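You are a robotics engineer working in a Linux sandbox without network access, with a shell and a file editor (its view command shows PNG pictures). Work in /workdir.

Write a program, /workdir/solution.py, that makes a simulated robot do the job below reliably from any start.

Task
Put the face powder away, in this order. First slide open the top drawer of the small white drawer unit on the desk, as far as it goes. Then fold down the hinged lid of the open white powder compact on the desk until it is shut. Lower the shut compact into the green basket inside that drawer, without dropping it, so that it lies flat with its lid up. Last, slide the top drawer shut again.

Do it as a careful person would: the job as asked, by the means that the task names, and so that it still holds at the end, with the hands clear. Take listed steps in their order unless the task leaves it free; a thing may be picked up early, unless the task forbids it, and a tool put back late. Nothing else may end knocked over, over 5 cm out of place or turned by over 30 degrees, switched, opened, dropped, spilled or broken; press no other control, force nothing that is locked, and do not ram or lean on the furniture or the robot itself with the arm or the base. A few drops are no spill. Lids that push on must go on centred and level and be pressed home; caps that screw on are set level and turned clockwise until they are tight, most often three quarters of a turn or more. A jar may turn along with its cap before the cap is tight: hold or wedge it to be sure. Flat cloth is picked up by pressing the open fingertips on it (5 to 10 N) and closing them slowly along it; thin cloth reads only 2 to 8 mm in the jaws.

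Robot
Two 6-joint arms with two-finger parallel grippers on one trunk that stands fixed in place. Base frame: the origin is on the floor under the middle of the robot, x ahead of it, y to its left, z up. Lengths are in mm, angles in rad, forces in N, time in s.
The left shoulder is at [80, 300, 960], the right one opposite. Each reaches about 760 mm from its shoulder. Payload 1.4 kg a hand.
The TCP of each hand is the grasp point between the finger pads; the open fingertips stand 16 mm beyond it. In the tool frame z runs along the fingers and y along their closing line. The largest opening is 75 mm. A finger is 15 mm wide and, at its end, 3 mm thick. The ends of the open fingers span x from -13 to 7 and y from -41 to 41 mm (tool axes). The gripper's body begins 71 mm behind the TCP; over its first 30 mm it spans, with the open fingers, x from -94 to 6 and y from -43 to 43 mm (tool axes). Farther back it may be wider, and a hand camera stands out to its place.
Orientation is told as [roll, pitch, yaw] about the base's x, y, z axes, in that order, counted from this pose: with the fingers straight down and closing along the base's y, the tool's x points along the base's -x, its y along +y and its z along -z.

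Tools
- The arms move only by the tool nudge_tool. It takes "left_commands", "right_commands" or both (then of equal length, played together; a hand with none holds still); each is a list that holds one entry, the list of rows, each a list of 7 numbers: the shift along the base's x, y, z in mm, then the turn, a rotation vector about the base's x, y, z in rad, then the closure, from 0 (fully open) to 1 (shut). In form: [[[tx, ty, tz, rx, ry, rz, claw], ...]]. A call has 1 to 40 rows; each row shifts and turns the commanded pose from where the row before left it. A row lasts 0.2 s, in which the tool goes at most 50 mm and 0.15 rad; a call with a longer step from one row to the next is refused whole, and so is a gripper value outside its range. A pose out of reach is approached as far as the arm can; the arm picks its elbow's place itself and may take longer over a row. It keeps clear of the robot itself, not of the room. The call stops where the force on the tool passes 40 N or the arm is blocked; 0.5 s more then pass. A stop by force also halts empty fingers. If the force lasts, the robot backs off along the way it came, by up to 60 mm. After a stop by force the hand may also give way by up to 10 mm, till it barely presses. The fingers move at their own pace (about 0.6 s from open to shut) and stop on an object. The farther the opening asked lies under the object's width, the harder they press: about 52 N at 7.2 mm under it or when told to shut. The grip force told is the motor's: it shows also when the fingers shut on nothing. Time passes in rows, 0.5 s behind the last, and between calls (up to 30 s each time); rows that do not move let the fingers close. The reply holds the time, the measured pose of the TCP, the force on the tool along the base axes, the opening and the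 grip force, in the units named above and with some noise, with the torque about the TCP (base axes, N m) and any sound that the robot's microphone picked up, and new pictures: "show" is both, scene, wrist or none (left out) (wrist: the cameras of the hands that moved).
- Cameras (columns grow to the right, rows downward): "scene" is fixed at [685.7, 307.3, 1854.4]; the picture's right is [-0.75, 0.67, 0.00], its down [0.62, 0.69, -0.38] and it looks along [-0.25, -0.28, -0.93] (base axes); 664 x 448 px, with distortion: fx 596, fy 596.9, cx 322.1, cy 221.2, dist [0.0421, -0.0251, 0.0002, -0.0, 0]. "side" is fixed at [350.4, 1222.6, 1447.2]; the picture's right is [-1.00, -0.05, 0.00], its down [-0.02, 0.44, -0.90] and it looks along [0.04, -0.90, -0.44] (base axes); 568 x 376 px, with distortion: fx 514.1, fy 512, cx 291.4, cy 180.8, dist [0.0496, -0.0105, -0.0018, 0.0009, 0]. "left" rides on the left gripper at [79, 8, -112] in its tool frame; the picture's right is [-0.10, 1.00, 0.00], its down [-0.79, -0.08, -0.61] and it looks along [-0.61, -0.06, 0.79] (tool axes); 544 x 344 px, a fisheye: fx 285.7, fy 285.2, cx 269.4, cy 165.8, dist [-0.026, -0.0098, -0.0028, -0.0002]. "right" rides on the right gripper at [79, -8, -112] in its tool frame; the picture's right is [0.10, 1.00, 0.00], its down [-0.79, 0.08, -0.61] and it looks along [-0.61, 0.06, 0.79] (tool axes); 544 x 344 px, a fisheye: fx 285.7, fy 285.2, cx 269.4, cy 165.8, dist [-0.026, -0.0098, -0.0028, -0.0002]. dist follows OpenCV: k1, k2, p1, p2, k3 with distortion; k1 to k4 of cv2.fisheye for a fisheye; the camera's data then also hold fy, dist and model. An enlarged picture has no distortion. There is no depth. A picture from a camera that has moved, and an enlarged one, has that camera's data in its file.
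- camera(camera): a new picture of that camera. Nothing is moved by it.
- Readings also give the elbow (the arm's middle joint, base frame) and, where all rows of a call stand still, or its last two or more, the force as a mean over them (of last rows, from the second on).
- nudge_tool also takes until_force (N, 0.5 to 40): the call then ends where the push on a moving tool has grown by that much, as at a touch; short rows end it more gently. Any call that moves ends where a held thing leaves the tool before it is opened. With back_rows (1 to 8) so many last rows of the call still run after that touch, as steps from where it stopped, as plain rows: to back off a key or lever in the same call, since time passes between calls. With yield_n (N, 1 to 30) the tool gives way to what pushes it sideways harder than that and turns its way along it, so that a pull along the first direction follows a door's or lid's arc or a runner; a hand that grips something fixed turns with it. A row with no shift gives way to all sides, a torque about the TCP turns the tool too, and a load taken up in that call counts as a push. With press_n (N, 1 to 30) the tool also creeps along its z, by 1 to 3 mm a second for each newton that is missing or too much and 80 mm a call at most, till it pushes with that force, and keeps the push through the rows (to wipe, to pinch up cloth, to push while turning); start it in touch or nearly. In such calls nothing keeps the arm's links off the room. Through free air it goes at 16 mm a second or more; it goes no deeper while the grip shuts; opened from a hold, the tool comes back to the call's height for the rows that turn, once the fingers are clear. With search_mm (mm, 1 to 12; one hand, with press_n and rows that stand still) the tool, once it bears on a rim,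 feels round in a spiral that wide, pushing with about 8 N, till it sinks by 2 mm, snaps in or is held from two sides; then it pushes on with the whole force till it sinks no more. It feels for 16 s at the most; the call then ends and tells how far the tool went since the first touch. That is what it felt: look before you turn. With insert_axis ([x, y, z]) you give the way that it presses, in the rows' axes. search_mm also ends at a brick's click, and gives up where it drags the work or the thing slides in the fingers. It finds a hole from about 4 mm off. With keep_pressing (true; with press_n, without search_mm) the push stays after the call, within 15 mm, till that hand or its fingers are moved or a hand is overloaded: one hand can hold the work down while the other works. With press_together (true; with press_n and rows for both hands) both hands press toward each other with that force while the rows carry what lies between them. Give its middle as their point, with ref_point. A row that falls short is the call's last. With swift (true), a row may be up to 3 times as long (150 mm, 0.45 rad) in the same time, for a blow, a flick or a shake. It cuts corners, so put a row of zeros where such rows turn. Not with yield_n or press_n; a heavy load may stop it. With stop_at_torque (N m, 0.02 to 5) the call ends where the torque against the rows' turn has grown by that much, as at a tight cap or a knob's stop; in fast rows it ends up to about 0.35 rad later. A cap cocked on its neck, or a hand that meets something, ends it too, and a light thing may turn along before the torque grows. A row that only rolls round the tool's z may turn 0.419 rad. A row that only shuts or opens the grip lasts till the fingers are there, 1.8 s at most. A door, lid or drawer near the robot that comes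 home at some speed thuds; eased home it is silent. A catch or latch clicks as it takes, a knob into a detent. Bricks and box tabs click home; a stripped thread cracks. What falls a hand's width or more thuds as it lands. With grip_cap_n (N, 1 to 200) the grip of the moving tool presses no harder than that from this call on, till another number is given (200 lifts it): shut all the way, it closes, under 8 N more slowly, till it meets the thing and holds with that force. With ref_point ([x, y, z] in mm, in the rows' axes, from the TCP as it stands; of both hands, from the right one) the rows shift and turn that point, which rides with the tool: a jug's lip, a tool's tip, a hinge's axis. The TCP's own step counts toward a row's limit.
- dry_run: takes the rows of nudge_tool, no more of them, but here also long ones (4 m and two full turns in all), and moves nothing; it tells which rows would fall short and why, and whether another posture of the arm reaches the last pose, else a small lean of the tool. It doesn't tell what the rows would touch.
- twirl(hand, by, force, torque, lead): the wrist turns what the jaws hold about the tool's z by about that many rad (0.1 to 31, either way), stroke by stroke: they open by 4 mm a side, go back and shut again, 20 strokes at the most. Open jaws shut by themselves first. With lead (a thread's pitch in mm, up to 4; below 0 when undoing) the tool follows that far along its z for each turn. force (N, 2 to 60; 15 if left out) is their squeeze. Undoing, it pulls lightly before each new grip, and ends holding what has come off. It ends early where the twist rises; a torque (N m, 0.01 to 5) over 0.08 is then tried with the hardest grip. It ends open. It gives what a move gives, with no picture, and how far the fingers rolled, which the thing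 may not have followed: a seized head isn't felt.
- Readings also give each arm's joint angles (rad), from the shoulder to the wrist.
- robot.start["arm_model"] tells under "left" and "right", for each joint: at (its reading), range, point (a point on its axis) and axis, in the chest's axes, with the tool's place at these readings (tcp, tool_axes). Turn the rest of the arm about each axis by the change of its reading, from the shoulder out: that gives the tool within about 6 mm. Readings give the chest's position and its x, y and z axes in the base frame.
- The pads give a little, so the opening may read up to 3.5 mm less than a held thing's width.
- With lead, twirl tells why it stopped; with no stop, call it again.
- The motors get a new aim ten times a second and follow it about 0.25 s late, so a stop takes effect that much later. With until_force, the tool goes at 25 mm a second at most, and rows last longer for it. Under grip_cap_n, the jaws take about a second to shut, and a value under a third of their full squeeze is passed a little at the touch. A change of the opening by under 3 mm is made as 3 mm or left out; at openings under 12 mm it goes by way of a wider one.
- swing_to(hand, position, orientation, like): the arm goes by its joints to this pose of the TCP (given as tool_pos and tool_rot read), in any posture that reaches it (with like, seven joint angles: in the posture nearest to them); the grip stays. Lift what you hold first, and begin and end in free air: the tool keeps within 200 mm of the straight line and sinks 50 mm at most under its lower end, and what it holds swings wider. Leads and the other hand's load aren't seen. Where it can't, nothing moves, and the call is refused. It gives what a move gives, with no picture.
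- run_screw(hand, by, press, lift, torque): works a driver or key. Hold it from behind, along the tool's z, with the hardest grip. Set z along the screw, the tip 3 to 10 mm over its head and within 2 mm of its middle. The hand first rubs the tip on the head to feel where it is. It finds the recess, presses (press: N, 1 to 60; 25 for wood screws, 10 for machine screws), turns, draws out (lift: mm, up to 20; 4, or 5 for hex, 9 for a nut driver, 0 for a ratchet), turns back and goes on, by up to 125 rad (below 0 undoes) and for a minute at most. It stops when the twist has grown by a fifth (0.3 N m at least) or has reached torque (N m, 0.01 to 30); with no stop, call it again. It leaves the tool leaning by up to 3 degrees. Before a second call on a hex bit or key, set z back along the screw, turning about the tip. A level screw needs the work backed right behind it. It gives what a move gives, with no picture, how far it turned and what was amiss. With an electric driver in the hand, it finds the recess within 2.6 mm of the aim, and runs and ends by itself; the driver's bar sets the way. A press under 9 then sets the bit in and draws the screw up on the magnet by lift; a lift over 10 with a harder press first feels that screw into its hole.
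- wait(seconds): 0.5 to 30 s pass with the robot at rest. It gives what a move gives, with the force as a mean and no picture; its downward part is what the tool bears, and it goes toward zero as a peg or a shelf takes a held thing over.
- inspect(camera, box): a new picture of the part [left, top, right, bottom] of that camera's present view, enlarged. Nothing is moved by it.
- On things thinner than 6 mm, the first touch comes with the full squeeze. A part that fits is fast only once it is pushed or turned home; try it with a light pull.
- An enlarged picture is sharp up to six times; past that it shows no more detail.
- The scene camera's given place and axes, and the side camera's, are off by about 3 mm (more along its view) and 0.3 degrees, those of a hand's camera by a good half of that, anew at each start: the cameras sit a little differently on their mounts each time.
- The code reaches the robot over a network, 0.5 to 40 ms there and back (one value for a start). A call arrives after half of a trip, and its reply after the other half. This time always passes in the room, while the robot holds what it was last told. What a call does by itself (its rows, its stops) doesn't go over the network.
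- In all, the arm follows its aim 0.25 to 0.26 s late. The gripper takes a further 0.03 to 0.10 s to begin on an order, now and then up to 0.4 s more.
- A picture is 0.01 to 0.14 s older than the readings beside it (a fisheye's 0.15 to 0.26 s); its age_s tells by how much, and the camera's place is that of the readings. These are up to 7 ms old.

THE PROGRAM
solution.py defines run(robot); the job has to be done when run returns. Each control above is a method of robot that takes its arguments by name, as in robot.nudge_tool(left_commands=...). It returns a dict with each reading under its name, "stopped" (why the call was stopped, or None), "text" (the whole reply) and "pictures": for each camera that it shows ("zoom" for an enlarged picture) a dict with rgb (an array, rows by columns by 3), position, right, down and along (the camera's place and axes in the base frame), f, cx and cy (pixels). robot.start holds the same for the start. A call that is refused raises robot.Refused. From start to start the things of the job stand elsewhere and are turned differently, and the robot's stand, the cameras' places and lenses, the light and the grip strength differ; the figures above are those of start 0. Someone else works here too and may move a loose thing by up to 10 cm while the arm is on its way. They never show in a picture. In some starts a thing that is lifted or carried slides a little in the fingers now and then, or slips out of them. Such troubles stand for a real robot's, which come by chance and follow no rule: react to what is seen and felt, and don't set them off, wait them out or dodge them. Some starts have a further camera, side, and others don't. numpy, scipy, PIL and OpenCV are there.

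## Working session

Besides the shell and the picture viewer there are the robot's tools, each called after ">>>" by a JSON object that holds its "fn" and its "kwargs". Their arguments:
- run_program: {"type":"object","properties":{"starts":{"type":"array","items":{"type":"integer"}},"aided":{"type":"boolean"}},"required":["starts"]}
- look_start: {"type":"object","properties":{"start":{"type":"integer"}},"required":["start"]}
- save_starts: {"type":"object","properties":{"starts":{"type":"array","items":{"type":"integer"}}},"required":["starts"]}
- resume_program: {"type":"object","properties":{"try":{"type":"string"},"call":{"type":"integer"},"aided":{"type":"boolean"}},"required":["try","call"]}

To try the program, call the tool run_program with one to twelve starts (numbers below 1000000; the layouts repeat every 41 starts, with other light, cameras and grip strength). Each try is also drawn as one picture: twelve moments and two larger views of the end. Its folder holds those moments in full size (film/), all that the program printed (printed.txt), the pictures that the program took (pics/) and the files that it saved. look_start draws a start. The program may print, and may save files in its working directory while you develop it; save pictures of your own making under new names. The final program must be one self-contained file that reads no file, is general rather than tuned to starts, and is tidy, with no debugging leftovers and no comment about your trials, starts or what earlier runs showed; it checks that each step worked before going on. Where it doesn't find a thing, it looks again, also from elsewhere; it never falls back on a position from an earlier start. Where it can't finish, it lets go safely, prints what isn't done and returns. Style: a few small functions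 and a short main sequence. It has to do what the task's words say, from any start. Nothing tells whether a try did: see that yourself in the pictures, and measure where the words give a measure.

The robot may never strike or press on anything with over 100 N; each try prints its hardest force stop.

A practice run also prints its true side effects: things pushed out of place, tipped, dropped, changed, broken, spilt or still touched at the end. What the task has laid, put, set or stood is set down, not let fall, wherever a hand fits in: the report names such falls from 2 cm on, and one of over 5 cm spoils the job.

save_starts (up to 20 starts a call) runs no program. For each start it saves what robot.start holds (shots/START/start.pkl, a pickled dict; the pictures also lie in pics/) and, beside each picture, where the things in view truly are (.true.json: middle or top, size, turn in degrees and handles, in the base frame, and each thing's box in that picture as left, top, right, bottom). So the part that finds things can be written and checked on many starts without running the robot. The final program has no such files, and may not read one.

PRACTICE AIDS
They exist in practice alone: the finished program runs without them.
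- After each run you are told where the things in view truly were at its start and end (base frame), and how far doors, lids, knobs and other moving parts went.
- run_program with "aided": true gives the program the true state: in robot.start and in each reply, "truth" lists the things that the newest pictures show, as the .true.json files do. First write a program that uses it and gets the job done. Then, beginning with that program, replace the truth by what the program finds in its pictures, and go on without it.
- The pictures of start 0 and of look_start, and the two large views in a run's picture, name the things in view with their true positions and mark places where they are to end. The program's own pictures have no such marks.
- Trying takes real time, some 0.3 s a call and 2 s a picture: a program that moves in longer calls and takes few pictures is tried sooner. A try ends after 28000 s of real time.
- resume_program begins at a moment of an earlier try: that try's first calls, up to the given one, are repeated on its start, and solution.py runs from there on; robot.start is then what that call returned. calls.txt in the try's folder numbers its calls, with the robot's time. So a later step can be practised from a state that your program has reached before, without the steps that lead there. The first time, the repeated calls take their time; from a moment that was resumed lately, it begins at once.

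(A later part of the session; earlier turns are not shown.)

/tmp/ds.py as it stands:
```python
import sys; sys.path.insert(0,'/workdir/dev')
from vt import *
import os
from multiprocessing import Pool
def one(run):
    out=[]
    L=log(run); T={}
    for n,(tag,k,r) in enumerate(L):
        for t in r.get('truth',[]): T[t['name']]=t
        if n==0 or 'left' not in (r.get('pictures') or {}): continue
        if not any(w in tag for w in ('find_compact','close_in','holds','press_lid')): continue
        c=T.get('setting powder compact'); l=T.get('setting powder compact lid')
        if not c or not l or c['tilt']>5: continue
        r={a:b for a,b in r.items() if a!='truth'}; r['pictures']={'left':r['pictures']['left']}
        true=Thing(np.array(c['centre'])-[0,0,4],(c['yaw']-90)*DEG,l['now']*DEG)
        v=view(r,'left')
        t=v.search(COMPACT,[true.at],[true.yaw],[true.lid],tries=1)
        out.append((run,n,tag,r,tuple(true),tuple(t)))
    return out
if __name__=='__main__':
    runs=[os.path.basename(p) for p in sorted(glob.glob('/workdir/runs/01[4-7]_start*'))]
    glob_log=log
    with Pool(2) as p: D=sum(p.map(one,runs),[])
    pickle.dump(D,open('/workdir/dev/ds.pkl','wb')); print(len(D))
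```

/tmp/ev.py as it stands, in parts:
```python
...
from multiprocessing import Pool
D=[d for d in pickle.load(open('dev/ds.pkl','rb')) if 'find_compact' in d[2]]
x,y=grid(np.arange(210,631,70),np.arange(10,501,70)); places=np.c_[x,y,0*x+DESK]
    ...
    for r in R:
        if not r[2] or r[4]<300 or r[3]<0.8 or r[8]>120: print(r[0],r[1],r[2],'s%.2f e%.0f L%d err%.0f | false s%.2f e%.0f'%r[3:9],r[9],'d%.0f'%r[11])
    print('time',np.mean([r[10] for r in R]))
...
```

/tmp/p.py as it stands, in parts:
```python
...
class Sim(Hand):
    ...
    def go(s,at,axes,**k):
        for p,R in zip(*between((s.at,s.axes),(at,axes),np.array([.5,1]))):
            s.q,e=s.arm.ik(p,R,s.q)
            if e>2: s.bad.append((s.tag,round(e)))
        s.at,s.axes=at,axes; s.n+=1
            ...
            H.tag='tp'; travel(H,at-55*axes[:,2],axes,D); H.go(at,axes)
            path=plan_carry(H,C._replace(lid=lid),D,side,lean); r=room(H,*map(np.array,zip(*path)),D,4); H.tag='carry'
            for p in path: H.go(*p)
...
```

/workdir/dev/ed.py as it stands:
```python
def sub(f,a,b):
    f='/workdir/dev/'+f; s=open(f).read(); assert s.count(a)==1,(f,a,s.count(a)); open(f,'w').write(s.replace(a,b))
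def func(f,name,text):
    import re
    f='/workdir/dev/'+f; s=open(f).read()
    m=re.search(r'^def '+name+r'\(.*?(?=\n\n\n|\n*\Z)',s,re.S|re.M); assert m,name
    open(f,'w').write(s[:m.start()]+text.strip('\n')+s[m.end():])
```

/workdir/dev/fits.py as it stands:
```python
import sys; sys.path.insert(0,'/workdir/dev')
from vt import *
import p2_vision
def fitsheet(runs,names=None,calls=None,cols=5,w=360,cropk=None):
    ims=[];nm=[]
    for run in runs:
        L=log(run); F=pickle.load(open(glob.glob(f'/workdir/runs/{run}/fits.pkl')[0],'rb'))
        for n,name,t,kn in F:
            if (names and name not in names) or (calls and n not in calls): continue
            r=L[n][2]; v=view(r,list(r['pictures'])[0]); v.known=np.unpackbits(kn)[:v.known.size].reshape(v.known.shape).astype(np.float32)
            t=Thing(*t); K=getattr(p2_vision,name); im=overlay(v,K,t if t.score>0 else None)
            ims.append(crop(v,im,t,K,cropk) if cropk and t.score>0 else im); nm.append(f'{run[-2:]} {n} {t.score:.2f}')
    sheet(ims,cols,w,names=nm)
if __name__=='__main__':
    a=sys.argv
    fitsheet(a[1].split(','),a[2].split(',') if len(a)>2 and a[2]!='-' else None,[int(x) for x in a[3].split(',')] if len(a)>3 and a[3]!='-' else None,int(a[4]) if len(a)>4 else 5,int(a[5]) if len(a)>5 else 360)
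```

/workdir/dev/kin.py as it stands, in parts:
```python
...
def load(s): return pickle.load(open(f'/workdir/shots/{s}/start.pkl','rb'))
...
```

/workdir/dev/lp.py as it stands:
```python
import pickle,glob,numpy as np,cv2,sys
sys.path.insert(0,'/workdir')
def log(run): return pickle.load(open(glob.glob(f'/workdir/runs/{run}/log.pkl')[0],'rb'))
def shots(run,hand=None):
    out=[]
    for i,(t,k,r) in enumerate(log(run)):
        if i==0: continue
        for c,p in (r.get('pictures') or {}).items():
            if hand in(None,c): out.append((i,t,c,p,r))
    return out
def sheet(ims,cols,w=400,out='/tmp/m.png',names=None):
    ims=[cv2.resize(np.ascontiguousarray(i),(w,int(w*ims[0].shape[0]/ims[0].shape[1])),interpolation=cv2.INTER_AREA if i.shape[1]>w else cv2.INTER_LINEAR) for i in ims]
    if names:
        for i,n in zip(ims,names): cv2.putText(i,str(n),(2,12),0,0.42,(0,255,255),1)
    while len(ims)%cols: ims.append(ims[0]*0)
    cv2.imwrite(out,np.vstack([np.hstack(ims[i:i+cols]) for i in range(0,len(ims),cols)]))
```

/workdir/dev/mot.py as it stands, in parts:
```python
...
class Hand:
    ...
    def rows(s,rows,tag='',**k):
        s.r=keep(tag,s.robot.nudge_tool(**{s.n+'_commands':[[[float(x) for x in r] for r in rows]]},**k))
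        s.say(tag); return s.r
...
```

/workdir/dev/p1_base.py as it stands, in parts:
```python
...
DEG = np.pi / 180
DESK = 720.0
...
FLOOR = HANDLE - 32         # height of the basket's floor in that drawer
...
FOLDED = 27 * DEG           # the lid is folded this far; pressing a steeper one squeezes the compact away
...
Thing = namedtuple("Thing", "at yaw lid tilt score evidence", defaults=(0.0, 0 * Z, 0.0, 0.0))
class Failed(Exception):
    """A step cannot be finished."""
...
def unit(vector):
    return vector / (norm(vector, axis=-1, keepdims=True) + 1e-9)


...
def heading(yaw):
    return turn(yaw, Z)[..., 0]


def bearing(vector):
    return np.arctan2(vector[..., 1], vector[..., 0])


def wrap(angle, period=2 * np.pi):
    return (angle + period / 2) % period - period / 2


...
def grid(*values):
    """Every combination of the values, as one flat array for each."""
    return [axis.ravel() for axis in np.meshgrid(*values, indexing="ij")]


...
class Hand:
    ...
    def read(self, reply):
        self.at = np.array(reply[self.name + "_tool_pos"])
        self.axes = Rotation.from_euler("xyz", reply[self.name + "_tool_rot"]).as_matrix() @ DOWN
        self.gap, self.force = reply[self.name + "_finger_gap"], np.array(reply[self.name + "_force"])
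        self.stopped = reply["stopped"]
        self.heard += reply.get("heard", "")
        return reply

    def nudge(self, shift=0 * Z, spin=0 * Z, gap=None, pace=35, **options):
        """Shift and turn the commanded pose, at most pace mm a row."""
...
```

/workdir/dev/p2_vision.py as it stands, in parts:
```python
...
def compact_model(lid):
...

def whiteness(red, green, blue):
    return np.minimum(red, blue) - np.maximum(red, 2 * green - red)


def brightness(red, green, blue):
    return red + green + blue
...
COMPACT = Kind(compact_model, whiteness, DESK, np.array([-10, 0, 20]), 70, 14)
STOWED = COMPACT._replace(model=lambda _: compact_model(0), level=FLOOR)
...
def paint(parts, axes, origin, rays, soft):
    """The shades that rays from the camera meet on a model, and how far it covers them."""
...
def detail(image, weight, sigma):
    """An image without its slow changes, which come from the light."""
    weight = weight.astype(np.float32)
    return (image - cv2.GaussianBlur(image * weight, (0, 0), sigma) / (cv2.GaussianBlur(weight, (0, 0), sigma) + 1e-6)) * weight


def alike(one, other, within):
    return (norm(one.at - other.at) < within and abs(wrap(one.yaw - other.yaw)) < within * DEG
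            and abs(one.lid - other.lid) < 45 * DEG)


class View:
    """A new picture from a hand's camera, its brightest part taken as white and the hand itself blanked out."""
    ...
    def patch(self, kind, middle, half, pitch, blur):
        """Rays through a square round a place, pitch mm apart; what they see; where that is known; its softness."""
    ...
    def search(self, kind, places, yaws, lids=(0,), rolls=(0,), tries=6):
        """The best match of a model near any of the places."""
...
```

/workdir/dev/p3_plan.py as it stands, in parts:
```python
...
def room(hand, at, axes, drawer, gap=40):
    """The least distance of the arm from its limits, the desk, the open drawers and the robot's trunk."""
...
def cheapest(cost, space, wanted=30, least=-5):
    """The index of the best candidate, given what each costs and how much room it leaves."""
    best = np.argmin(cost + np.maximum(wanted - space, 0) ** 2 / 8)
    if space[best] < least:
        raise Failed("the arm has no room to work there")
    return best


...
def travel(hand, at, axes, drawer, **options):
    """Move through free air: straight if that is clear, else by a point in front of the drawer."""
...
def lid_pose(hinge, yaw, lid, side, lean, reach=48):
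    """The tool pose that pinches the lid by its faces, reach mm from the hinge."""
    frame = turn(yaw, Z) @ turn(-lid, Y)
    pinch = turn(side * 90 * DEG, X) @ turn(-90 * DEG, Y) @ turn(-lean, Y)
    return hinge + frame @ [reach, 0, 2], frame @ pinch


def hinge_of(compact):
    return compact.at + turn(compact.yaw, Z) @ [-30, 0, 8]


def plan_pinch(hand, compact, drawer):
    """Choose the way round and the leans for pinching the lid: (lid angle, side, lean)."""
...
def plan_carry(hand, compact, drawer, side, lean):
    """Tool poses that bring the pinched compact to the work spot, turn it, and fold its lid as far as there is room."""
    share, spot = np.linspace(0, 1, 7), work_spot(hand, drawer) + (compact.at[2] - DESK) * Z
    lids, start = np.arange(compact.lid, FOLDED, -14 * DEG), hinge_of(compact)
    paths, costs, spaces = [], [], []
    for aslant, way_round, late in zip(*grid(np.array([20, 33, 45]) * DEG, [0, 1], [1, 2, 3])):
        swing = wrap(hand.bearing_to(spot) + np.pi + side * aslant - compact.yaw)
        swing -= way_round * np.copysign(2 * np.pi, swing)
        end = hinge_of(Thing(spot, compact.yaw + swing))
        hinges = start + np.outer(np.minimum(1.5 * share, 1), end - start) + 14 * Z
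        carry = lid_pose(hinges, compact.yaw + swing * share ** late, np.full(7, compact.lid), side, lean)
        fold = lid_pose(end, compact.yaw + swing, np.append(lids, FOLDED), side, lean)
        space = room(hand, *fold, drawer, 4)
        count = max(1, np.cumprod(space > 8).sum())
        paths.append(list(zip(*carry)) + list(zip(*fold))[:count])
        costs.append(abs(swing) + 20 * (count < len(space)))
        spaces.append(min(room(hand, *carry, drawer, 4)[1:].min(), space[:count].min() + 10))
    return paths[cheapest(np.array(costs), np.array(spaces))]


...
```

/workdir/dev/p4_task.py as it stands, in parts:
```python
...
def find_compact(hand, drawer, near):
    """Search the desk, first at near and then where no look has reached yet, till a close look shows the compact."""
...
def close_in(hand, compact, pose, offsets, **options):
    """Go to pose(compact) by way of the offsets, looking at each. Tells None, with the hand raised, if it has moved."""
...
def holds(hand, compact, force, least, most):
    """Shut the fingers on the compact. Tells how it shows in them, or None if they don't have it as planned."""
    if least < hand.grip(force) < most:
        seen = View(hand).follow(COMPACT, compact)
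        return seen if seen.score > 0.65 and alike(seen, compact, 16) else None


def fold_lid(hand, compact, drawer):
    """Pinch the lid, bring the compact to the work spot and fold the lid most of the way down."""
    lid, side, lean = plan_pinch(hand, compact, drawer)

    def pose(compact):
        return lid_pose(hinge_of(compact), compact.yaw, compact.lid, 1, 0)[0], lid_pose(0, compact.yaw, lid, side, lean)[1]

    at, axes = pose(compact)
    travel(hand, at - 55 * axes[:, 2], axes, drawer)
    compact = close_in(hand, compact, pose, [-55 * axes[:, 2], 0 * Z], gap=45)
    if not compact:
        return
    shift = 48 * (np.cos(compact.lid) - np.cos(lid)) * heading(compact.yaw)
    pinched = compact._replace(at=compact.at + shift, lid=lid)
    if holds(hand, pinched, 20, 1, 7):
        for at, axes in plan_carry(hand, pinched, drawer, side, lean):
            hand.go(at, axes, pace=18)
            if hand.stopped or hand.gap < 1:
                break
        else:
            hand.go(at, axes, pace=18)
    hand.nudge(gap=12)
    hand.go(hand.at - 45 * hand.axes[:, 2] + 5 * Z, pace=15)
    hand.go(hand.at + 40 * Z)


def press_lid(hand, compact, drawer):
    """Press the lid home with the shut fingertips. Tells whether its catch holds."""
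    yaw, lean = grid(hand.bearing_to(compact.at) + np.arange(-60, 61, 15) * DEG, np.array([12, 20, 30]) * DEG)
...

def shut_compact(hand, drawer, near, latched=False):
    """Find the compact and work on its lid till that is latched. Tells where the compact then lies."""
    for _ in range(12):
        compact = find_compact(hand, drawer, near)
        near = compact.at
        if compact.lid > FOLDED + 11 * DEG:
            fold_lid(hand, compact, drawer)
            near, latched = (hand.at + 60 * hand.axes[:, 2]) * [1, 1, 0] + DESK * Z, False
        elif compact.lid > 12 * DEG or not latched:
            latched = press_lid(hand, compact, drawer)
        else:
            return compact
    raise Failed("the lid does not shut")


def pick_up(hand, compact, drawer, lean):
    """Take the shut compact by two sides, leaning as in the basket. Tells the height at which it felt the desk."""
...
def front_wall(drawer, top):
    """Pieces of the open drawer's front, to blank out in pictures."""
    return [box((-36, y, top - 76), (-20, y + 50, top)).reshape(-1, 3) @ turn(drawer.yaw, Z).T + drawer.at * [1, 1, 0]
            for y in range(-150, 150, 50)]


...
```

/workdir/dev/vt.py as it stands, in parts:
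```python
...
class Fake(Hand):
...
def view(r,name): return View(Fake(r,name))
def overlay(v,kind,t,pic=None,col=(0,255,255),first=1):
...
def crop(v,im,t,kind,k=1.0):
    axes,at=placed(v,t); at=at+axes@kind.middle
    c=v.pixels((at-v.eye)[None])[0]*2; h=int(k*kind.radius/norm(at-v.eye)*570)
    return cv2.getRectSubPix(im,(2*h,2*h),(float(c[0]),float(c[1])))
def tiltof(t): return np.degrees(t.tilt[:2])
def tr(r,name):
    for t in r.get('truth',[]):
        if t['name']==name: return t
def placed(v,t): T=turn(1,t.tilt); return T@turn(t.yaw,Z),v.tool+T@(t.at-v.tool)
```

```bash
cd /workdir; sed -n '55,125p' runs/019_start57/trace.txt | cut -c1-165 | sed 's/B\[.*//' ; echo; sed -n '44,146p' runs/019_start54/trace.txt | grep -v "fold_lid t\|press_lid t\|travel" | cut -c1-150 | sed 's/B\[.*//'
```

```text
      = follow COMPACT [463,339,718] y-26 L101 tilt[-0.6  2.8] s0.92 e569
 49 fold_lid/close_in t99 d[2,-4,-55] p[427,359,775] F[-5,-2,1] g45  
 50 fold_lid/close_in t100 d[-2,-3,-3] p[427,357,772] F[0,0,1] g45  
 51 fold_lid/close_in t100 d[0,0,0] p[427,356,772] F[-1,1,1] g45   D320 C[413,273,724] y-69 t0 L100 
      = follow COMPACT [507,347,738] y-39 L143 tilt[9.3 9.2] s0.28 e3
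 52 fold_lid/close_in t103 d[-4,2,65] p[417,355,826] F[1,0,-2] g45  
 53 look_at/travel t104 d[-12,-46,77] p[405,312,904] F[1,2,-2] g75  
 54 find_compact/look_at t105 d[0,0,0] p[405,312,904] F[1,0,-2] g75   D320 C[413,273,724] y-69 t0 L100 
      = search COMPACT [409,270,719] y-70 L100 tilt[-1.   1.3] s0.90 e414
 55 look_at/travel t109 d[-1,-74,-30] p[406,238,883] F[-2,0,1] g75  
 56 find_compact/look_at t110 d[0,0,0] p[406,238,883] F[1,1,0] g75   D320 C[413,273,724] y-69 t0 L100 
      = search COMPACT [412,273,722] y-70 L99 tilt[-2.1  1.9] s0.89 e534
 57 fold_lid/travel t115 d[-9,76,-52] p[399,314,833] F[1,-1,2] g75  
 58 fold_lid/close_in t116 d[-2,1,-2] p[395,314,829] F[-4,-1,1] g45  
 59 fold_lid/close_in t117 d[0,0,0] p[395,314,829] F[-4,-2,0] g45   D320 C[413,273,724] y-69 t0 L100 
      = follow COMPACT [408,271,719] y-70 L100 tilt[-0.4  1.3] s0.93 e588
 60 fold_lid/close_in t119 d[0,-5,-56] p[396,311,776] F[0,-1,2] g45  
 61 fold_lid/close_in t120 d[-2,-2,-2] p[395,308,773] F[0,1,1] g45  
 62 fold_lid/close_in t120 d[0,0,0] p[395,308,773] F[0,1,2] g45   D320 C[413,273,724] y-69 t0 L100 
      = follow COMPACT [410,269,717] y-71 L101 tilt[0.  1.3] s0.94 e535
 63 holds/grip t124 d[0,0,0] p[392,308,771] F[-1,0,1] g4  
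 64 holds/grip t125 d[0,0,0] p[392,308,771] F[-1,0,1] g4  
 65 fold_lid/holds t125 d[0,0,0] p[392,308,771] F[-1,1,1] g4   D320 C[411,278,727] y-69 t6 L89 
      = follow COMPACT [407,277,721] y-69 L96 tilt[-2.7  1.9] s0.96 e306
 66 fold_lid t126 d[4,-1,16] p[395,308,780] F[3,1,-4] g4  
 67 fold_lid t127 d[15,1,7] p[410,309,793] F[-7,-1,1] g4  
 68 fold_lid t128 d[12,2,-6] p[423,312,787] F[-1,1,0] g4  
 69 fold_lid t130 d[13,0,0] p[436,312,787] F[-4,0,1] g4  
 70 fold_lid t131 d[13,2,0] p[450,313,787] F[5,1,0] g4  
 71 fold_lid t132 d[0,-1,0] p[451,313,786] F[-1,1,0] g4  
 72 fold_lid t133 d[0,-1,0] p[451,312,785] F[6,-1,-1] g4  
 73 fold_lid t134 d[1,0,-12] p[453,312,778] F[0,1,2] g4  
 74 fold_lid t135 d[-10,-8,-5] p[443,305,770] F[8,0,-2] g4  
 75 fold_lid t136 d[-9,-9,0] p[432,296,767] F[5,-1,-1] g4  
 76 fold_lid t138 d[-5,-7,-2] p[427,288,767] F[1,0,1] g4  
 77 fold_lid t139 d[-7,-4,-10] p[422,282,759] F[0,0,2] g4  
 78 fold_lid t140 d[-5,-3,-10] p[416,279,748] F[0,0,2] g4  
 79 fold_lid t141 d[0,0,1] p[416,279,748] F[1,1,-1] g4  
 80 fold_lid t142 d[0,0,0] p[416,279,749] F[0,0,1] g12  
 81 fold_lid t143 d[-29,-28,25] p[383,253,768] F[0,2,-4] g12  
 82 fold_lid t144 d[0,0,40] p[385,252,810] F[3,-1,-4] g12  
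 83 look_at/travel t146 d[79,56,112] p[462,308,920] F[-4,1,-3] g75  
 84 find_compact/look_at t147 d[0,0,0] p[462,308,920] F[-2,0,-2] g75   D320 C[424,281,724] y-136 t0 L27 
      = search COMPACT [406,283,723] y-136 L38 tilt[ 1.8 -3.7] s0.93 e430
 85 fold_lid/travel t152 d[-92,-59,-122] p[372,250,804] F[-2,5,3] g75  
 86 fold_lid/close_in t152 d[-1,-1,-6] p[372,248,798] F[-1,3,2] g63  
 87 fold_lid/close_in t153 d[0,0,0] p[372,248,798] F[0,1,0] g51   D320 C[424,281,724] y-136 t0 L27 
      = follow COMPACT [427,283,718] y-137 L26 tilt[0.8 3.9] s0.96 e512
 88 fold_lid/close_in t156 d[47,26,-49] p[419,275,755] F[-3,1,5] g45  
 89 fold_lid/close_in t157 d[-1,0,-6] p[420,275,754] F[-3,0,6] g45  
 90 fold_lid/close_in t158 d[-2,-1,-5] p[421,275,754] F[-2,-1,9] g45  
 91 fold_lid/close_in t158 d[-3,-1,-5] p[421,275,753] F[-2,-2,9] g44  
 92 fold_lid/close_in t159 d[0,0,0] p[421,275,753] F[-2,-2,10] g44   D320 C[430,284,724] y-135 t0 L27 
      = follow COMPACT [431,286,715] y-136 L26 tilt[0.5 4.3] s0.95 e407
 93 holds/grip t163 d[0,0,0] p[426,277,755] F[0,1,6] g4  
 94 holds/grip t164 d[0,0,0] p[426,277,755] F[-1,1,6] g4  
 95 fold_lid/holds t165 d[0,0,0] p[426,277,755] F[-1,1,6] g4   D320 C[430,285,735] y-135 t21 L16 
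      = follow COMPACT [441,294,726] y-134 L18 tilt[-12.1  16.2] s0.92 e218
 96 fold_lid t166 d[0,0,0] p[422,274,746] F[0,1,4] g12  
 97 fold_lid t168 d[-24,-24,35] p[391,258,758] F[0,0,1] g12 !stopped in row 4 (left hand): the held thing left the tool; the commanded pose is now the measured one 
 98 fold_lid t169 d[0,0,40] p[389,260,796] F[2,0,-2] g12  
 99 look_at/travel t171 d[68,51,126] p[458,309,920] F[-3,-1,-2] g75  
100 find_compact/look_at t171 d[0,0,0] p[458,309,920] F[0,-1,-1] g75   D320 C[414,284,724] y-138 t0 L16 
      = search COMPACT [429,273,713] y-139 L13 tilt[5.3 5.9] s0.94 e443
101 press_lid/travel t179 d[-37,-42,-113] p[424,265,816] F[0,-1,1] g75  
102 press_lid/close_in t180 d[-2,1,-9] p[420,268,806] F[-5,1,0] g75  
103 press_lid/close_in t181 d[0,0,0] p[419,268,806] F[-3,2,1] g75   D320 C[414,284,724] y-138 t0 L16 
      = follow COMPACT [414,282,719] y-139 L15 tilt[-0.7  3.8] s0.88 e388
104 press_lid t182 d[-16,4,-32] p[408,270,776] F[-2,1,3] g48  
105 press_lid t183 d[-4,2,-3] p[402,272,772] F[4,-1,1] g20  
106 press_lid t184 d[-1,-1,-24] p[401,272,752] F[-1,0,4] g0  

      = search BASKET [508,-81,943] y127 L0 tilt[8.4 1. ] s0.86 e566
 43 find_compact/look_at t82 d[0,0,0] p[447,226,936] F[-1,0,2] g75   D320 C[316,258,724] y138 t0 L100 
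      = search COMPACT [306,269,739] y137 L106 tilt[-2.9 -5.1] s0.82 e294
 45 find_compact/look_at t87 d[0,0,0] p[358,250,914] F[2,0,0] g75   D320 C[316,258,724] y138 t0 L100 
      = search COMPACT [317,263,720] y138 L102 tilt[-0.4 -1.3] s0.88 e517
 47 fold_lid/close_in t94 d[4,-1,-2] p[352,232,829] F[-2,1,1] g45  
 48 fold_lid/close_in t94 d[0,0,0] p[352,232,829] F[-2,1,1] g45   D320 C[316,258,724] y138 t0 L100 
      = follow COMPACT [318,262,716] y137 L101 tilt[-1.4 -0.5] s0.88 e505
 49 fold_lid/close_in t97 d[-4,2,-59] p[352,233,772] F[1,1,1] g45  
 50 fold_lid/close_in t98 d[-4,1,-2] p[348,233,770] F[0,-1,0] g45  
 51 fold_lid/close_in t98 d[0,0,0] p[348,233,770] F[0,0,1] g45   D320 C[279,183,724] y-179 t0 L100 
      = follow COMPACT [293,247,701] y123 L124 tilt[ -0.1 -13.1] s0.23 e2
 52 fold_lid/close_in t100 d[4,-3,65] p[345,232,827] F[0,0,-2] g45  
 54 find_compact/look_at t102 d[0,0,0] p[317,200,906] F[3,-1,0] g75   D320 C[279,183,724] y-179 t0 L100 
      = search COMPACT [291,183,726] y179 L97 tilt[-0.8  3.7] s0.79 e233
 56 find_compact/look_at t107 d[0,0,0] p[274,154,884] F[4,0,0] g75   D320 C[279,183,724] y-179 t0 L100 
      = search COMPACT [507,263,698] y-143 L13 tilt[-10.5  -3.5] s0.52 e13
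 58 find_compact/look_at t112 d[0,0,0] p[260,251,904] F[2,-1,0] g75   D320 C[279,183,724] y-179 t0 L100 
      = search COMPACT [290,185,726] y180 L97 tilt[-0.1  3.4] s0.81 e384
 60 find_compact/look_at t117 d[0,0,0] p[268,160,882] F[-2,3,0] g75   D320 C[279,183,724] y-179 t0 L100 
      = search COMPACT [282,179,725] y180 L98 tilt[-0.7  1. ] s0.78 e368
 62 find_compact/look_at t122 d[0,0,0] p[272,155,865] F[1,0,2] g75   D320 C[279,183,724] y-179 t0 L100 
      = search COMPACT [264,178,732] y179 L104 tilt[-1.7 -4.2] s0.64 e176
 64 find_compact/look_at t126 d[0,0,0] p[395,181,902] F[-4,0,0] g75   D320 C[279,183,724] y-179 t0 L100 
      = search COMPACT [580,250,704] y-126 L9 tilt[15.3 -0.9] s0.70 e119
 66 find_compact/look_at t131 d[0,0,0] p[329,323,902] F[1,-1,0] g75   D320 C[279,183,724] y-179 t0 L100 
      = search COMPACT [488,516,726] y-134 L-1 tilt[ 2.5 -5.7] s0.81 e93
 68 find_compact/look_at t137 d[0,0,0] p[251,175,930] F[3,2,1] g75   D320 C[279,183,724] y-179 t0 L100 
      = search COMPACT [295,183,724] y180 L97 tilt[-1.  3.] s0.90 e596
 70 find_compact/look_at t143 d[0,0,0] p[334,144,903] F[-3,2,-1] g75   D320 C[279,183,724] y-179 t0 L100 
      = search COMPACT [295,180,721] y-180 L96 tilt[-0.1  3.5] s0.86 e450
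 72 fold_lid/close_in t149 d[-2,1,-2] p[332,179,832] F[-4,0,1] g45  
 73 fold_lid/close_in t150 d[0,0,0] p[332,179,832] F[-4,0,0] g45   D320 C[279,183,724] y-179 t0 L100 
      = follow COMPACT [277,184,722] y179 L102 tilt[-0.8 -2.2] s0.86 e427
 74 fold_lid/close_in t152 d[-13,4,-56] p[322,183,779] F[0,0,2] g45  
 75 fold_lid/close_in t153 d[-3,1,-2] p[319,183,776] F[1,0,1] g45  
 76 fold_lid/close_in t154 d[0,0,0] p[318,183,776] F[0,0,2] g45   D320 C[279,183,724] y-179 t0 L100 
      = follow COMPACT [282,185,715] y-179 L98 tilt[-0.8  1.5] s0.89 e481
 77 holds/grip t157 d[0,0,0] p[317,184,774] F[0,-1,2] g4  
 78 holds/grip t158 d[0,0,0] p[317,184,774] F[1,0,1] g4  
 79 fold_lid/holds t159 d[0,0,0] p[318,184,774] F[-1,0,1] g4   D320 C[287,183,725] y179 t2 L86 
      = follow COMPACT [288,186,720] y178 L88 tilt[-2.  -0.8] s0.88 e262
 98 find_compact/look_at t178 d[0,0,0] p[466,264,934] F[-3,0,0] g75   D320 C[400,290,724] y161 t0 L16 
      = search COMPACT [401,282,721] y160 L17 tilt[ 2.6 -1.7] s0.88 e358
100 press_lid/close_in t185 d[-3,0,0] p[390,285,811] F[3,-1,0] g75  
101 press_lid/close_in t186 d[2,0,5] p[390,285,814] F[6,0,-1] g75  
102 press_lid/close_in t187 d[0,0,0] p[390,285,813] F[2,1,0] g75   D320 C[400,290,724] y161 t0 L16 
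      = follow COMPACT [404,286,728] y161 L13 tilt[1.5 2.5] s0.85 e336
      = follow COMPACT [391,255,712] y162 L-16 tilt[-1.8 -4. ] s0.64 e94
116 find_compact/look_at t202 d[0,0,0] p[359,292,905] F[-1,1,-1] g75   D320 C[400,290,724] y161 t0 L-0 
      = search COMPACT [396,283,720] y161 L6 tilt[ 1.7 -1.9] s0.94 e469
118 pick_up/close_in t209 d[-7,1,-7] p[380,287,801] F[-1,0,2] g75  
119 pick_up/close_in t209 d[0,0,0] p[380,287,801] F[0,0,2] g75   D320 C[400,290,724] y161 t0 L-0 
      = follow COMPACT [407,287,718] y161 L-0 tilt[ 1.2 -0.7] s0.98 e565
120 pick_up/close_in t211 d[12,5,-44] p[388,292,754] F[-5,-1,4] g75  
121 pick_up/close_in t212 d[5,0,2] p[393,292,756] F[-5,-1,5] g75  
```

```bash
cd /workdir; python3 dev/fits.py 019_start54 COMPACT 54,56,58,60,62,68 3 520
```

```text
(no output)
```

View /tmp/m.png

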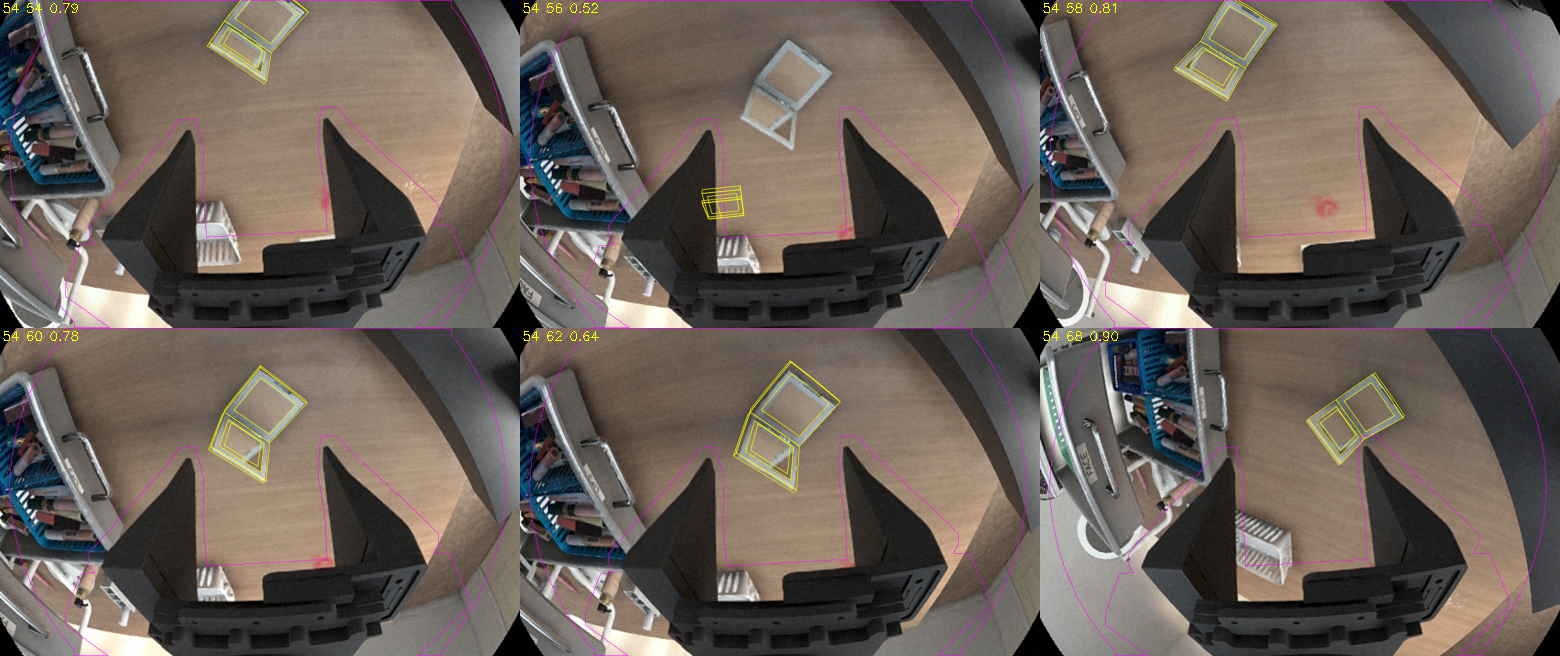

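```bash
cd /workdir; sed -i 's/01\[4-7\]_start/01[4-9]_start/' /tmp/ds.py; OMP_NUM_THREADS=1 python3 /tmp/ds.py; cat > /tmp/col.py <<'E'
import sys; sys.path.insert(0,'/workdir/dev')
from vt import *
D=pickle.load(open('dev/ds.pkl','rb')); rows=[]
for run,n,tag,r,true,t in D:
    t=Thing(*t); true=Thing(*true)
    if t.score<0.5 or not alike(t,true,35): continue
    v=view(r,'left'); axes,at=placed(v,t); o=[]
    for f in (lambda r,g,b:g-r,lambda r,g,b:b-r):
        rays,seen,known,soft=v.patch(COMPACT._replace(feature=f),at+axes@COMPACT.middle,45,70/45,0.4)
        im,cov=paint(compact_model(t.lid),axes,at-v.eye,unit(rays).astype(np.float32).reshape(-1,3),soft); k=known.ravel()&(cov>0.9)
        w,d=k&(im>0.9),k&(im<0.03)
        if w.sum()<20 or d.sum()<20: break
        o+=[np.median(seen.ravel()[w]),np.median(seen.ravel()[d])]
    else: rows.append((run,n,t.score,*o))
A=np.array([r[3:] for r in rows]); print(len(A)); np.set_printoptions(precision=2)
for i,nm in enumerate(('white g-r','desk g-r','white b-r','desk b-r')): print(nm,np.percentile(A[:,i],[0,1,5,50,95,99,100]))
for r in sorted(rows,key=lambda r:-r[3])[:10]+sorted(rows,key=lambda r:r[2])[:12]: print(r[0],r[1],np.array(r[2:]))
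E
OMP_NUM_THREADS=1 python3 /tmp/col.py
```

```text
718
676
white g-r [-0.08 -0.05 -0.03  0.02  0.04  0.07  0.08]
desk g-r [-0.26 -0.24 -0.23 -0.17 -0.13 -0.11 -0.1 ]
white b-r [-0.18 -0.12 -0.09  0.01  0.06  0.09  0.13]
desk b-r [-0.48 -0.47 -0.44 -0.33 -0.24 -0.2  -0.16]
017_start26 50 [ 0.8   0.08 -0.12  0.09 -0.26]
016_start26 51 [ 0.84  0.08 -0.12  0.09 -0.27]
016_start26 54 [ 0.81  0.07 -0.13  0.1  -0.26]
018_start47 64 [ 0.8   0.07 -0.11  0.09 -0.23]
016_start27 90 [ 0.83  0.07 -0.11  0.1  -0.23]
018_start47 70 [ 0.86  0.07 -0.12  0.09 -0.24]
017_start26 56 [ 0.86  0.07 -0.12  0.1  -0.24]
018_start47 67 [ 0.81  0.07 -0.11  0.07 -0.23]
019_start57 51 [ 0.83  0.06 -0.13  0.06 -0.25]
016_start23 48 [ 0.88  0.06 -0.13  0.06 -0.26]
019_start54 56 [ 0.59  0.01 -0.1   0.02 -0.16]
019_start54 62 [ 0.65  0.02 -0.1   0.03 -0.17]
019_start54 60 [ 0.78  0.03 -0.12  0.05 -0.2 ]
019_start54 54 [ 0.79  0.02 -0.12  0.07 -0.19]
017_start26 50 [ 0.8   0.08 -0.12  0.09 -0.26]
018_start47 64 [ 0.8   0.07 -0.11  0.09 -0.23]
014_start11 43 [ 0.8  -0.05 -0.22 -0.13 -0.45]
019_start54 58 [ 0.81  0.03 -0.13  0.07 -0.21]
016_start26 54 [ 0.81  0.07 -0.13  0.1  -0.26]
018_start47 67 [ 0.81  0.07 -0.11  0.07 -0.23]
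019_start54 51 [ 0.82  0.04 -0.12  0.06 -0.23]
019_start54 43 [ 0.82  0.03 -0.12  0.1  -0.17]
```

```bash
cd /workdir; cat > /tmp/s7.py <<'E'
import sys; sys.path.insert(0,'/workdir/dev')
from vt import *
D=[d for d in pickle.load(open('dev/ds.pkl','rb')) if (d[0],d[1]) in (('019_start54',56),('019_start54',62),('019_start54',60),('018_start47',64))]
ims=[];nm=[]
for run,n,tag,r,true,t in D:
    t=Thing(*t); true=Thing(*true); v=view(r,'left'); axes,at=placed(v,t); print(n,t.at-true.at,tiltof(t),t.score,t.lid/DEG)
    ims.append(crop(v,overlay(v,COMPACT,t),t,COMPACT,1.1))
    for f in (whiteness,lambda r,g,b:b-r,lambda r,g,b:(r+g+b)/6):
        rays,seen,known,soft=v.patch(COMPACT._replace(feature=f),at+axes@COMPACT.middle,45,70/45,0.6)
        d=detail(seen,known,9); ims.append(cv2.merge([np.clip(d*1000+128,0,255).astype(np.uint8)]*3))
    im,cov=paint(compact_model(t.lid),axes,at-v.eye,unit(rays).astype(np.float32).reshape(-1,3),soft)
    ims.append(cv2.merge([np.clip(detail(im.reshape(91,91),cov.reshape(91,91)>.5,9)*150+128,0,255).astype(np.uint8)]*3))
    rays,seen,known,soft=v.patch(COMPACT,true.at+20*Z,28,70/18,0.7); print('peak',detail(seen,known,3.6)[14:-14,14:-14].max())
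sheet(ims,5,250)
E
python3 /tmp/s7.py
```

```text
64 [-2.  -6.8  9.6] [ 1.6 -2.1] 0.8012660139787553 103.84525009783005
peak 0.08496353
56 [ -2.2 -11.1  22.2] [-0.2  2.4] 0.5925360662234398 96.7612434514985
peak 0.070874736
60 [ 0.5 -3.5  5.2] [-0.7  0.2] 0.7795581605184723 99.17222948692783
peak 0.11246923
62 [-7.8 -6.8 15.5] [-1.2 -0.6] 0.6516845891807037 99.47748610824056
peak 0.082716115
```

View /tmp/m.png

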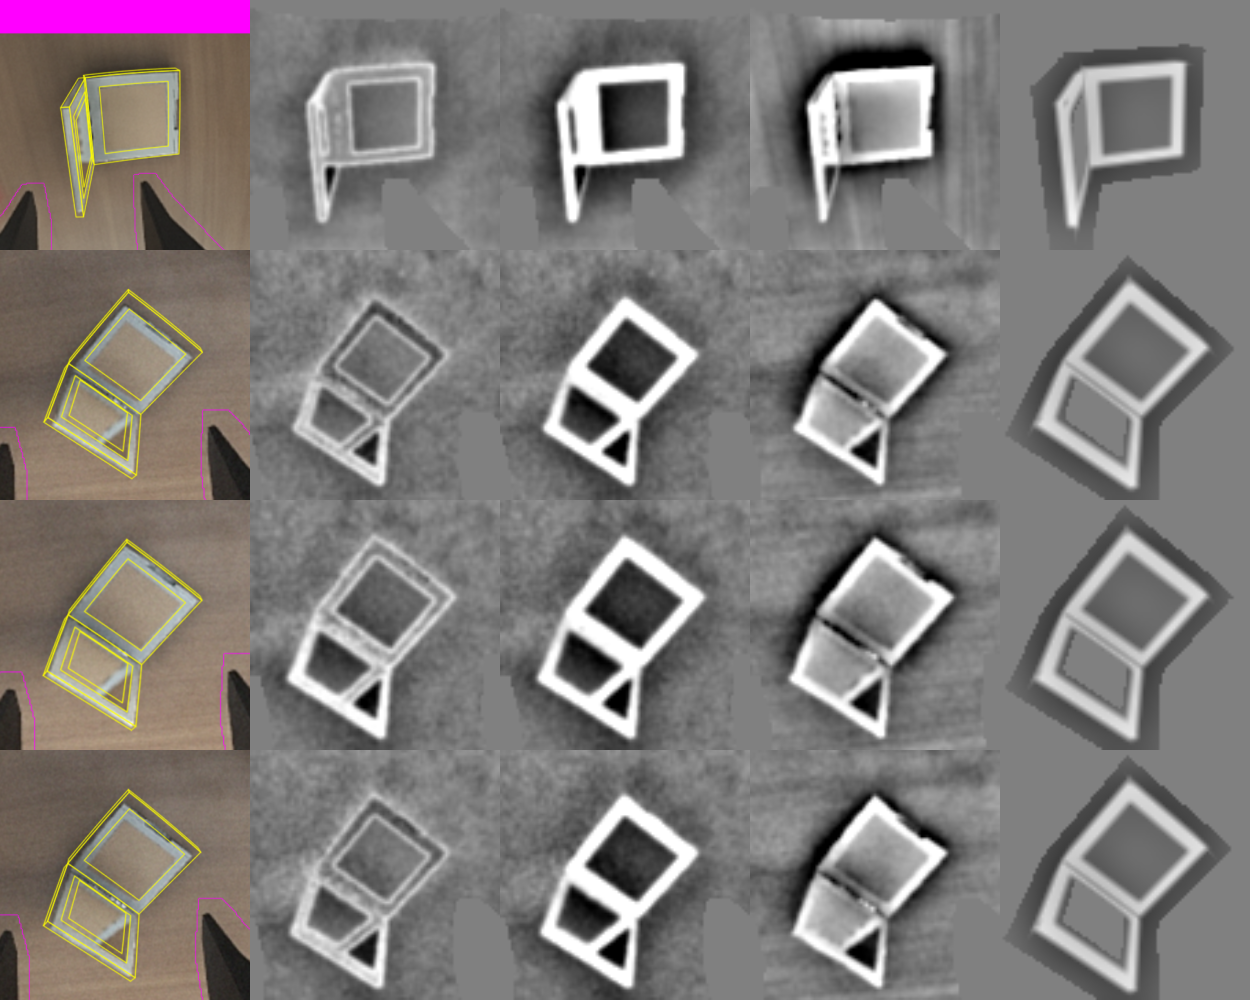

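```bash
cd /workdir; cat > /tmp/ft.py <<'E'
import sys; sys.path.insert(0,'/workdir/dev')
from vt import *
from multiprocessing import Pool
D=pickle.load(open('dev/ds.pkl','rb'))
FE={'old':whiteness,'b-r':lambda r,g,b:b-r,'cap':lambda r,g,b:np.minimum(b-r,.25)-2*np.maximum(0,g-r-.2),
    'mix':lambda r,g,b:np.minimum(b-r,.25)-2*np.maximum(0,g-r-.2)+0.04*(r+g+b)}
def one(d):
    run,n,tag,r,true,t=d; true=Thing(*true); v=view(r,'left'); o=[]
    for f in FE.values():
        t=v.search(COMPACT._replace(feature=f),[true.at],[true.yaw],[true.lid],tries=1)
        o.append([t.score,t.evidence,norm((t.at-true.at)[:2]),abs(t.at-true.at)[2],abs(wrap(t.yaw-true.yaw))/DEG,abs(t.lid-true.lid)/DEG])
    return o
if __name__=='__main__':
    with Pool(2) as p: A=np.array(p.map(one,D,8))
    ok=A[:,:,0].max(1)>0.6; np.set_printoptions(precision=2); print(ok.sum())
    for i,k in enumerate(FE):
        a=A[ok,i]; print(k,'score',np.percentile(a[:,0],[0,.5,2,10,50]),'xy',np.percentile(a[:,2],[50,90,99]),'z',np.percentile(a[:,3],[50,90,99]),'yaw',np.percentile(a[:,4],[50,90,99]),'lid',np.percentile(a[:,5],[50,90,99,100]))
    for j in np.where(ok&(A[:,2,0]<0.82))[0]: print(D[j][:3],A[j,:,0],A[j,2,1])
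E
time OMP_NUM_THREADS=1 python3 /tmp/ft.py
```

```text
682
old score [0.45 0.64 0.82 0.89 0.96] xy [ 5.05 14.38 30.07] z [ 4.16 10.47 17.7 ] yaw [ 1.27  4.16 11.13] lid [ 1.54  4.68 13.66 20.09]
b-r score [0.61 0.79 0.86 0.92 0.96] xy [ 5.04 14.18 28.8 ] z [ 4.41 10.58 19.07] yaw [1.23 4.27 9.69] lid [ 1.33  4.6  13.02 21.1 ]
cap score [0.62 0.79 0.86 0.92 0.96] xy [ 5.04 14.18 30.3 ] z [ 4.41 10.58 19.07] yaw [ 1.23  4.27 10.43] lid [ 1.33  4.62 13.02 21.1 ]
mix score [0.63 0.71 0.86 0.92 0.96] xy [ 5.47 14.92 26.38] z [ 4.94 11.01 18.47] yaw [1.26 4.24 9.89] lid [ 1.39  4.65 16.76 36.31]
('014_start11', 43, 'fold_lid/close_in') [0.8  0.78 0.78 0.82] 110.99546448940062
('018_start45', 140, 'find_compact/look_at') [0.45 0.68 0.7  0.63] 63.412196166239404
('018_start45', 148, 'find_compact/look_at') [0.63 0.61 0.62 0.63] 56.59801244239831
('018_start45', 162, 'find_compact/look_at') [0.69 0.69 0.7  0.68] 38.45586636359894
('018_start48', 50, 'fold_lid/close_in') [0.82 0.81 0.81 0.85] 332.09817460587846
('019_start48', 50, 'fold_lid/close_in') [0.83 0.81 0.81 0.86] 335.3639235411345
real	3m7.881s
user	6m11.332s
sys	0m0.608s
```

```bash
cd /workdir/dev; python3 - <<'E'
from ed import *
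func('p2_vision.py','whiteness','''
def whiteness(red, green, blue):
    """High on white in any light; low on wood, powder and strong colours."""
    return np.minimum(blue - red, 0.25) - 2 * np.maximum(green - red - 0.2, 0)
''')
sub('p3_plan.py','''    """Tool poses that bring the pinched compact to the work spot, turn it, and fold its lid as far as there is room."""''','''    """Tool poses that bring the pinched compact to the work spot, turn it and fold it; and if they fold it fully."""''')
sub('p3_plan.py','''        paths.append(list(zip(*carry)) + list(zip(*fold))[:count])''','''        plans.append((list(zip(*carry)) + list(zip(*fold))[:count], count == len(space)))''')
sub('p3_plan.py','paths, costs, spaces = [], [], []','plans, costs, spaces = [], [], []')
sub('p3_plan.py','return paths[cheapest(','return plans[cheapest(')
func('p4_task.py','fold_lid','''
def fold_lid(hand, compact, drawer):
    """Pinch the lid, bring the compact to the work spot and fold the lid down. Tells whether that went all the way."""
    lid, side, lean = plan_pinch(hand, compact, drawer)

    def pose(compact):
        at = lid_pose(hinge_of(compact), compact.yaw, compact.lid, 1, 0)[0]
        return at, lid_pose(0, compact.yaw, lid, side, lean)[1]

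    at, axes = pose(compact)
    travel(hand, at - 55 * axes[:, 2], axes, drawer)
    compact = close_in(hand, compact, pose, [-55 * axes[:, 2], 0 * Z], gap=45)
    if not compact:
        return False
    shift = 48 * (np.cos(compact.lid) - np.cos(lid)) * heading(compact.yaw)
    pinched, folded = compact._replace(at=compact.at + shift, lid=lid), False
    if holds(hand, pinched, 20, 1, 7):
        path, folded = plan_carry(hand, pinched, drawer, side, lean)
        for at, axes in path + path[-1:]:
            hand.go(at, axes, pace=18)
            if hand.stopped or hand.gap < 1:
                folded = False
                break
    hand.nudge(gap=12)
    hand.go(hand.at - 45 * hand.axes[:, 2] + 5 * Z, pace=15)
    hand.go(hand.at + 40 * Z)
    return folded
''')
func('p4_task.py','shut_compact','''
def shut_compact(hand, drawer, near, latched=False):
    """Find the compact and work on its lid till that is latched. Tells where the compact then lies."""
    folded = False
    for _ in range(12):
        compact = find_compact(hand, drawer, near)
        near = compact.at
        if compact.lid > FOLDED + (20 if folded else 11) * DEG:
            folded, latched = fold_lid(hand, compact, drawer), False
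            near = (hand.at + 60 * hand.axes[:, 2]) * [1, 1, 0] + DESK * Z
        elif compact.lid > 12 * DEG or not latched:
            latched = press_lid(hand, compact, drawer)
        else:
            return compact
    raise Failed("the lid does not shut")
''')
E
cd ..; sed -i 's/path=plan_carry(H,C._replace(lid=lid),D,side,lean)/path=plan_carry(H,C._replace(lid=lid),D,side,lean)[0]/' /tmp/p.py; sed -i 's/01\[4-8\]/01[4-9]/' /tmp/lb2.py; OMP_NUM_THREADS=1 python3 /tmp/lb2.py > /tmp/o.txt; grep ^lies /tmp/o.txt | awk '{print $2,$4,$5,$(NF-1),$NF}' | sort -k2,2 | head -8; echo empty; grep ^find /tmp/o.txt | awk '{print substr($5,2),$4,$2,$(NF-1),$NF}' | sort -nr | head -5
python3 - <<'E'
s=open('/tmp/ev.py').read()
s=s.replace("if 'find_compact' in d[2]]","if 'find_compact' in d[2] and not(d[0]=='018_start45' and d[1]>130)]")
s=s.replace("if not r[2] or r[4]<300 or r[3]<0.8 or r[8]>120:","if (not r[2] and r[4]>180) or (r[2] and r[3]<0.84) or r[8]>195:")
open('/tmp/ev.py','w').write(s)
E
time OMP_NUM_THREADS=1 python3 /tmp/ev.py
```

```text
019_start55 s0.54 e47 0.71 140
017_start26 s0.56 e39 0.39 88
017_start26 s0.56 e42 0.36 88
017_start41 s0.58 e65 0.66 140
018_start48 s0.62 e84 0.78 140
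017_start19 s0.63 e93 0.69 140
014_start7 s0.64 e97 0.75 140
014_start11 s0.65 e98 0.54 140
empty
102 s0.66 017_start7 0.99 140
95 s0.64 019_start48 0.99 140
89 s0.63 015_start17 1.00 136
88 s0.63 014_start11 0.87 140
80 s0.61 019_start54 0.98 122
264 50
014_start5 36 False s0.92 e242 L100 err27 | false s0.55 e51 [655.8 335.6 732.4] d321
014_start8 39 False s0.86 e190 L100 err414 | false s0.86 e190 [553.3 485.  782.7] d426
014_start8 51 True s0.94 e680 L100 err7 | false s0.80 e238 [464.9 148.7 710.1] d325
015_start13 90 True s0.97 e523 L0 err12 | false s0.84 e238 [447.7 224.5 688.3] d321
015_start17 45 True s0.91 e600 L100 err13 | false s0.80 e269 [314.4 296.  745.1] d308
016_start20 44 False s0.93 e228 L100 err46 | false s0.74 e152 [610.4 302.  717.2] d310
016_start27 92 False s0.94 e265 L15 err39 | false s0.85 e66 [600.1 267.7 737.8] d298
017_start20 44 False s0.92 e269 L100 err50 | false s0.72 e142 [599.8 292.6 717.2] d309
017_start43 45 False s0.80 e251 L100 err116 | false s0.80 e251 [528.  146.4 707.1] d325
018_start46 47 False s0.92 e241 L100 err8 | false s0.57 e60 [649.9 327.5 739. ] d320
018_start51 48 False s0.92 e374 L100 err17 | false s0.79 e148 [565.1 443.4 734.3] d341
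019_start54 58 True s0.93 e687 L100 err8 | false s0.81 e296 [392.3 184.4 741.4] d307
019_start54 60 True s0.92 e724 L100 err5 | false s0.73 e206 [380.9 191.8 691. ] d292
019_start54 68 True s0.91 e633 L100 err13 | false s0.79 e241 [370.8 191.  728.6] d333
019_start58 56 True s0.93 e663 L100 err10 | false s0.77 e233 [319.6 311.9 746.4] d302
time 3.0054437852267064
0 46 [425.7 459.7 479.4 500.3 532.1]
25 59 [364.7 420.3 477.8 498.2 595.7]
100 105 [ 82.6 244.5 477.5 608.  781.7]
real	6m40.495s
user	13m11.149s
sys	0m0.600s
```

```bash
cd /workdir; cat > /tmp/lb3.py <<'E'
import sys; sys.path.insert(0,'/workdir/dev')
from vt import *
import os
from multiprocessing import Pool
from p4_task import front_wall
FE={'old':lambda r,g,b:np.minimum(r,b)-np.maximum(r,2*g-r),'absg':lambda r,g,b:-abs(g-r),'sat':lambda r,g,b:np.minimum(np.minimum(r,g),b)-np.maximum(np.maximum(r,g),b),
 'b-g':lambda r,g,b:b-g,'min-g':lambda r,g,b:np.minimum(r,b)-g}
def one(p):
    run=os.path.basename(p); L=log(run); o=[]
    for n,(tag,k,r) in enumerate(L):
        if tag in('lies_in_basket/look_at','find_basket/look_at') and r.get('pictures'):
            sl=[Fake(x,'right').at for t,k,x in L if t=='open_drawer/slide']; way=unit((sl[-3]-sl[0])*[1,1,0]); drawer=Thing(sl[-2]-8*way,bearing(way)); v=View(Fake(r,'left'),front_wall(drawer,FLOOR+64))
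            b=tr(r,'green basket'); x,y=grid([-35,35],[-35,35]); at=np.array(b['centre'])*[1,1,0]+FLOOR*Z
            if r['left_finger_gap']<65: continue
            T=[v.search(STOWED._replace(feature=f),at+np.c_[x,y,0*x],np.arange(0,360,20)*DEG) for f in FE.values()]
            o.append((tag[0]=='l',[(t.score,t.evidence) for t in T]))
    return o
with Pool(2) as P: R=sum(P.map(one,sorted(glob.glob('/workdir/runs/01[4-9]_start*'))),[])
np.set_printoptions(precision=2)
A=np.array([r[1] for r in R if r[0]]); B=np.array([r[1] for r in R if not r[0]])
for i,k in enumerate(FE): print(k,'in',np.sort(A[:,i,0])[:5],np.sort(A[:,i,1])[:5].round(),np.median(A[:,i,0]).round(2),'empty',np.sort(B[:,i,1])[-4:].round())
E
time OMP_NUM_THREADS=1 python3 /tmp/lb3.py
```

```text
old in [0.73 0.77 0.78 0.81 0.83] [158. 210. 248. 257. 274.] 0.88 empty [65. 66. 74. 75.]
absg in [0.73 0.76 0.79 0.8  0.81] [153. 190. 240. 247. 253.] 0.86 empty [65. 66. 74. 75.]
sat in [0.78 0.8  0.83 0.87 0.89] [152. 209. 281. 333. 335.] 0.95 empty [67. 70. 74. 74.]
b-g in [0.72 0.81 0.81 0.84 0.85] [142. 248. 248. 291. 306.] 0.91 empty [ 81.  95. 125. 141.]
min-g in [0.72 0.75 0.83 0.83 0.84] [151. 185. 275. 280. 292.] 0.9 empty [65. 67. 74. 75.]
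real	4m31.417s
user	8m40.806s
sys	0m0.712s
```

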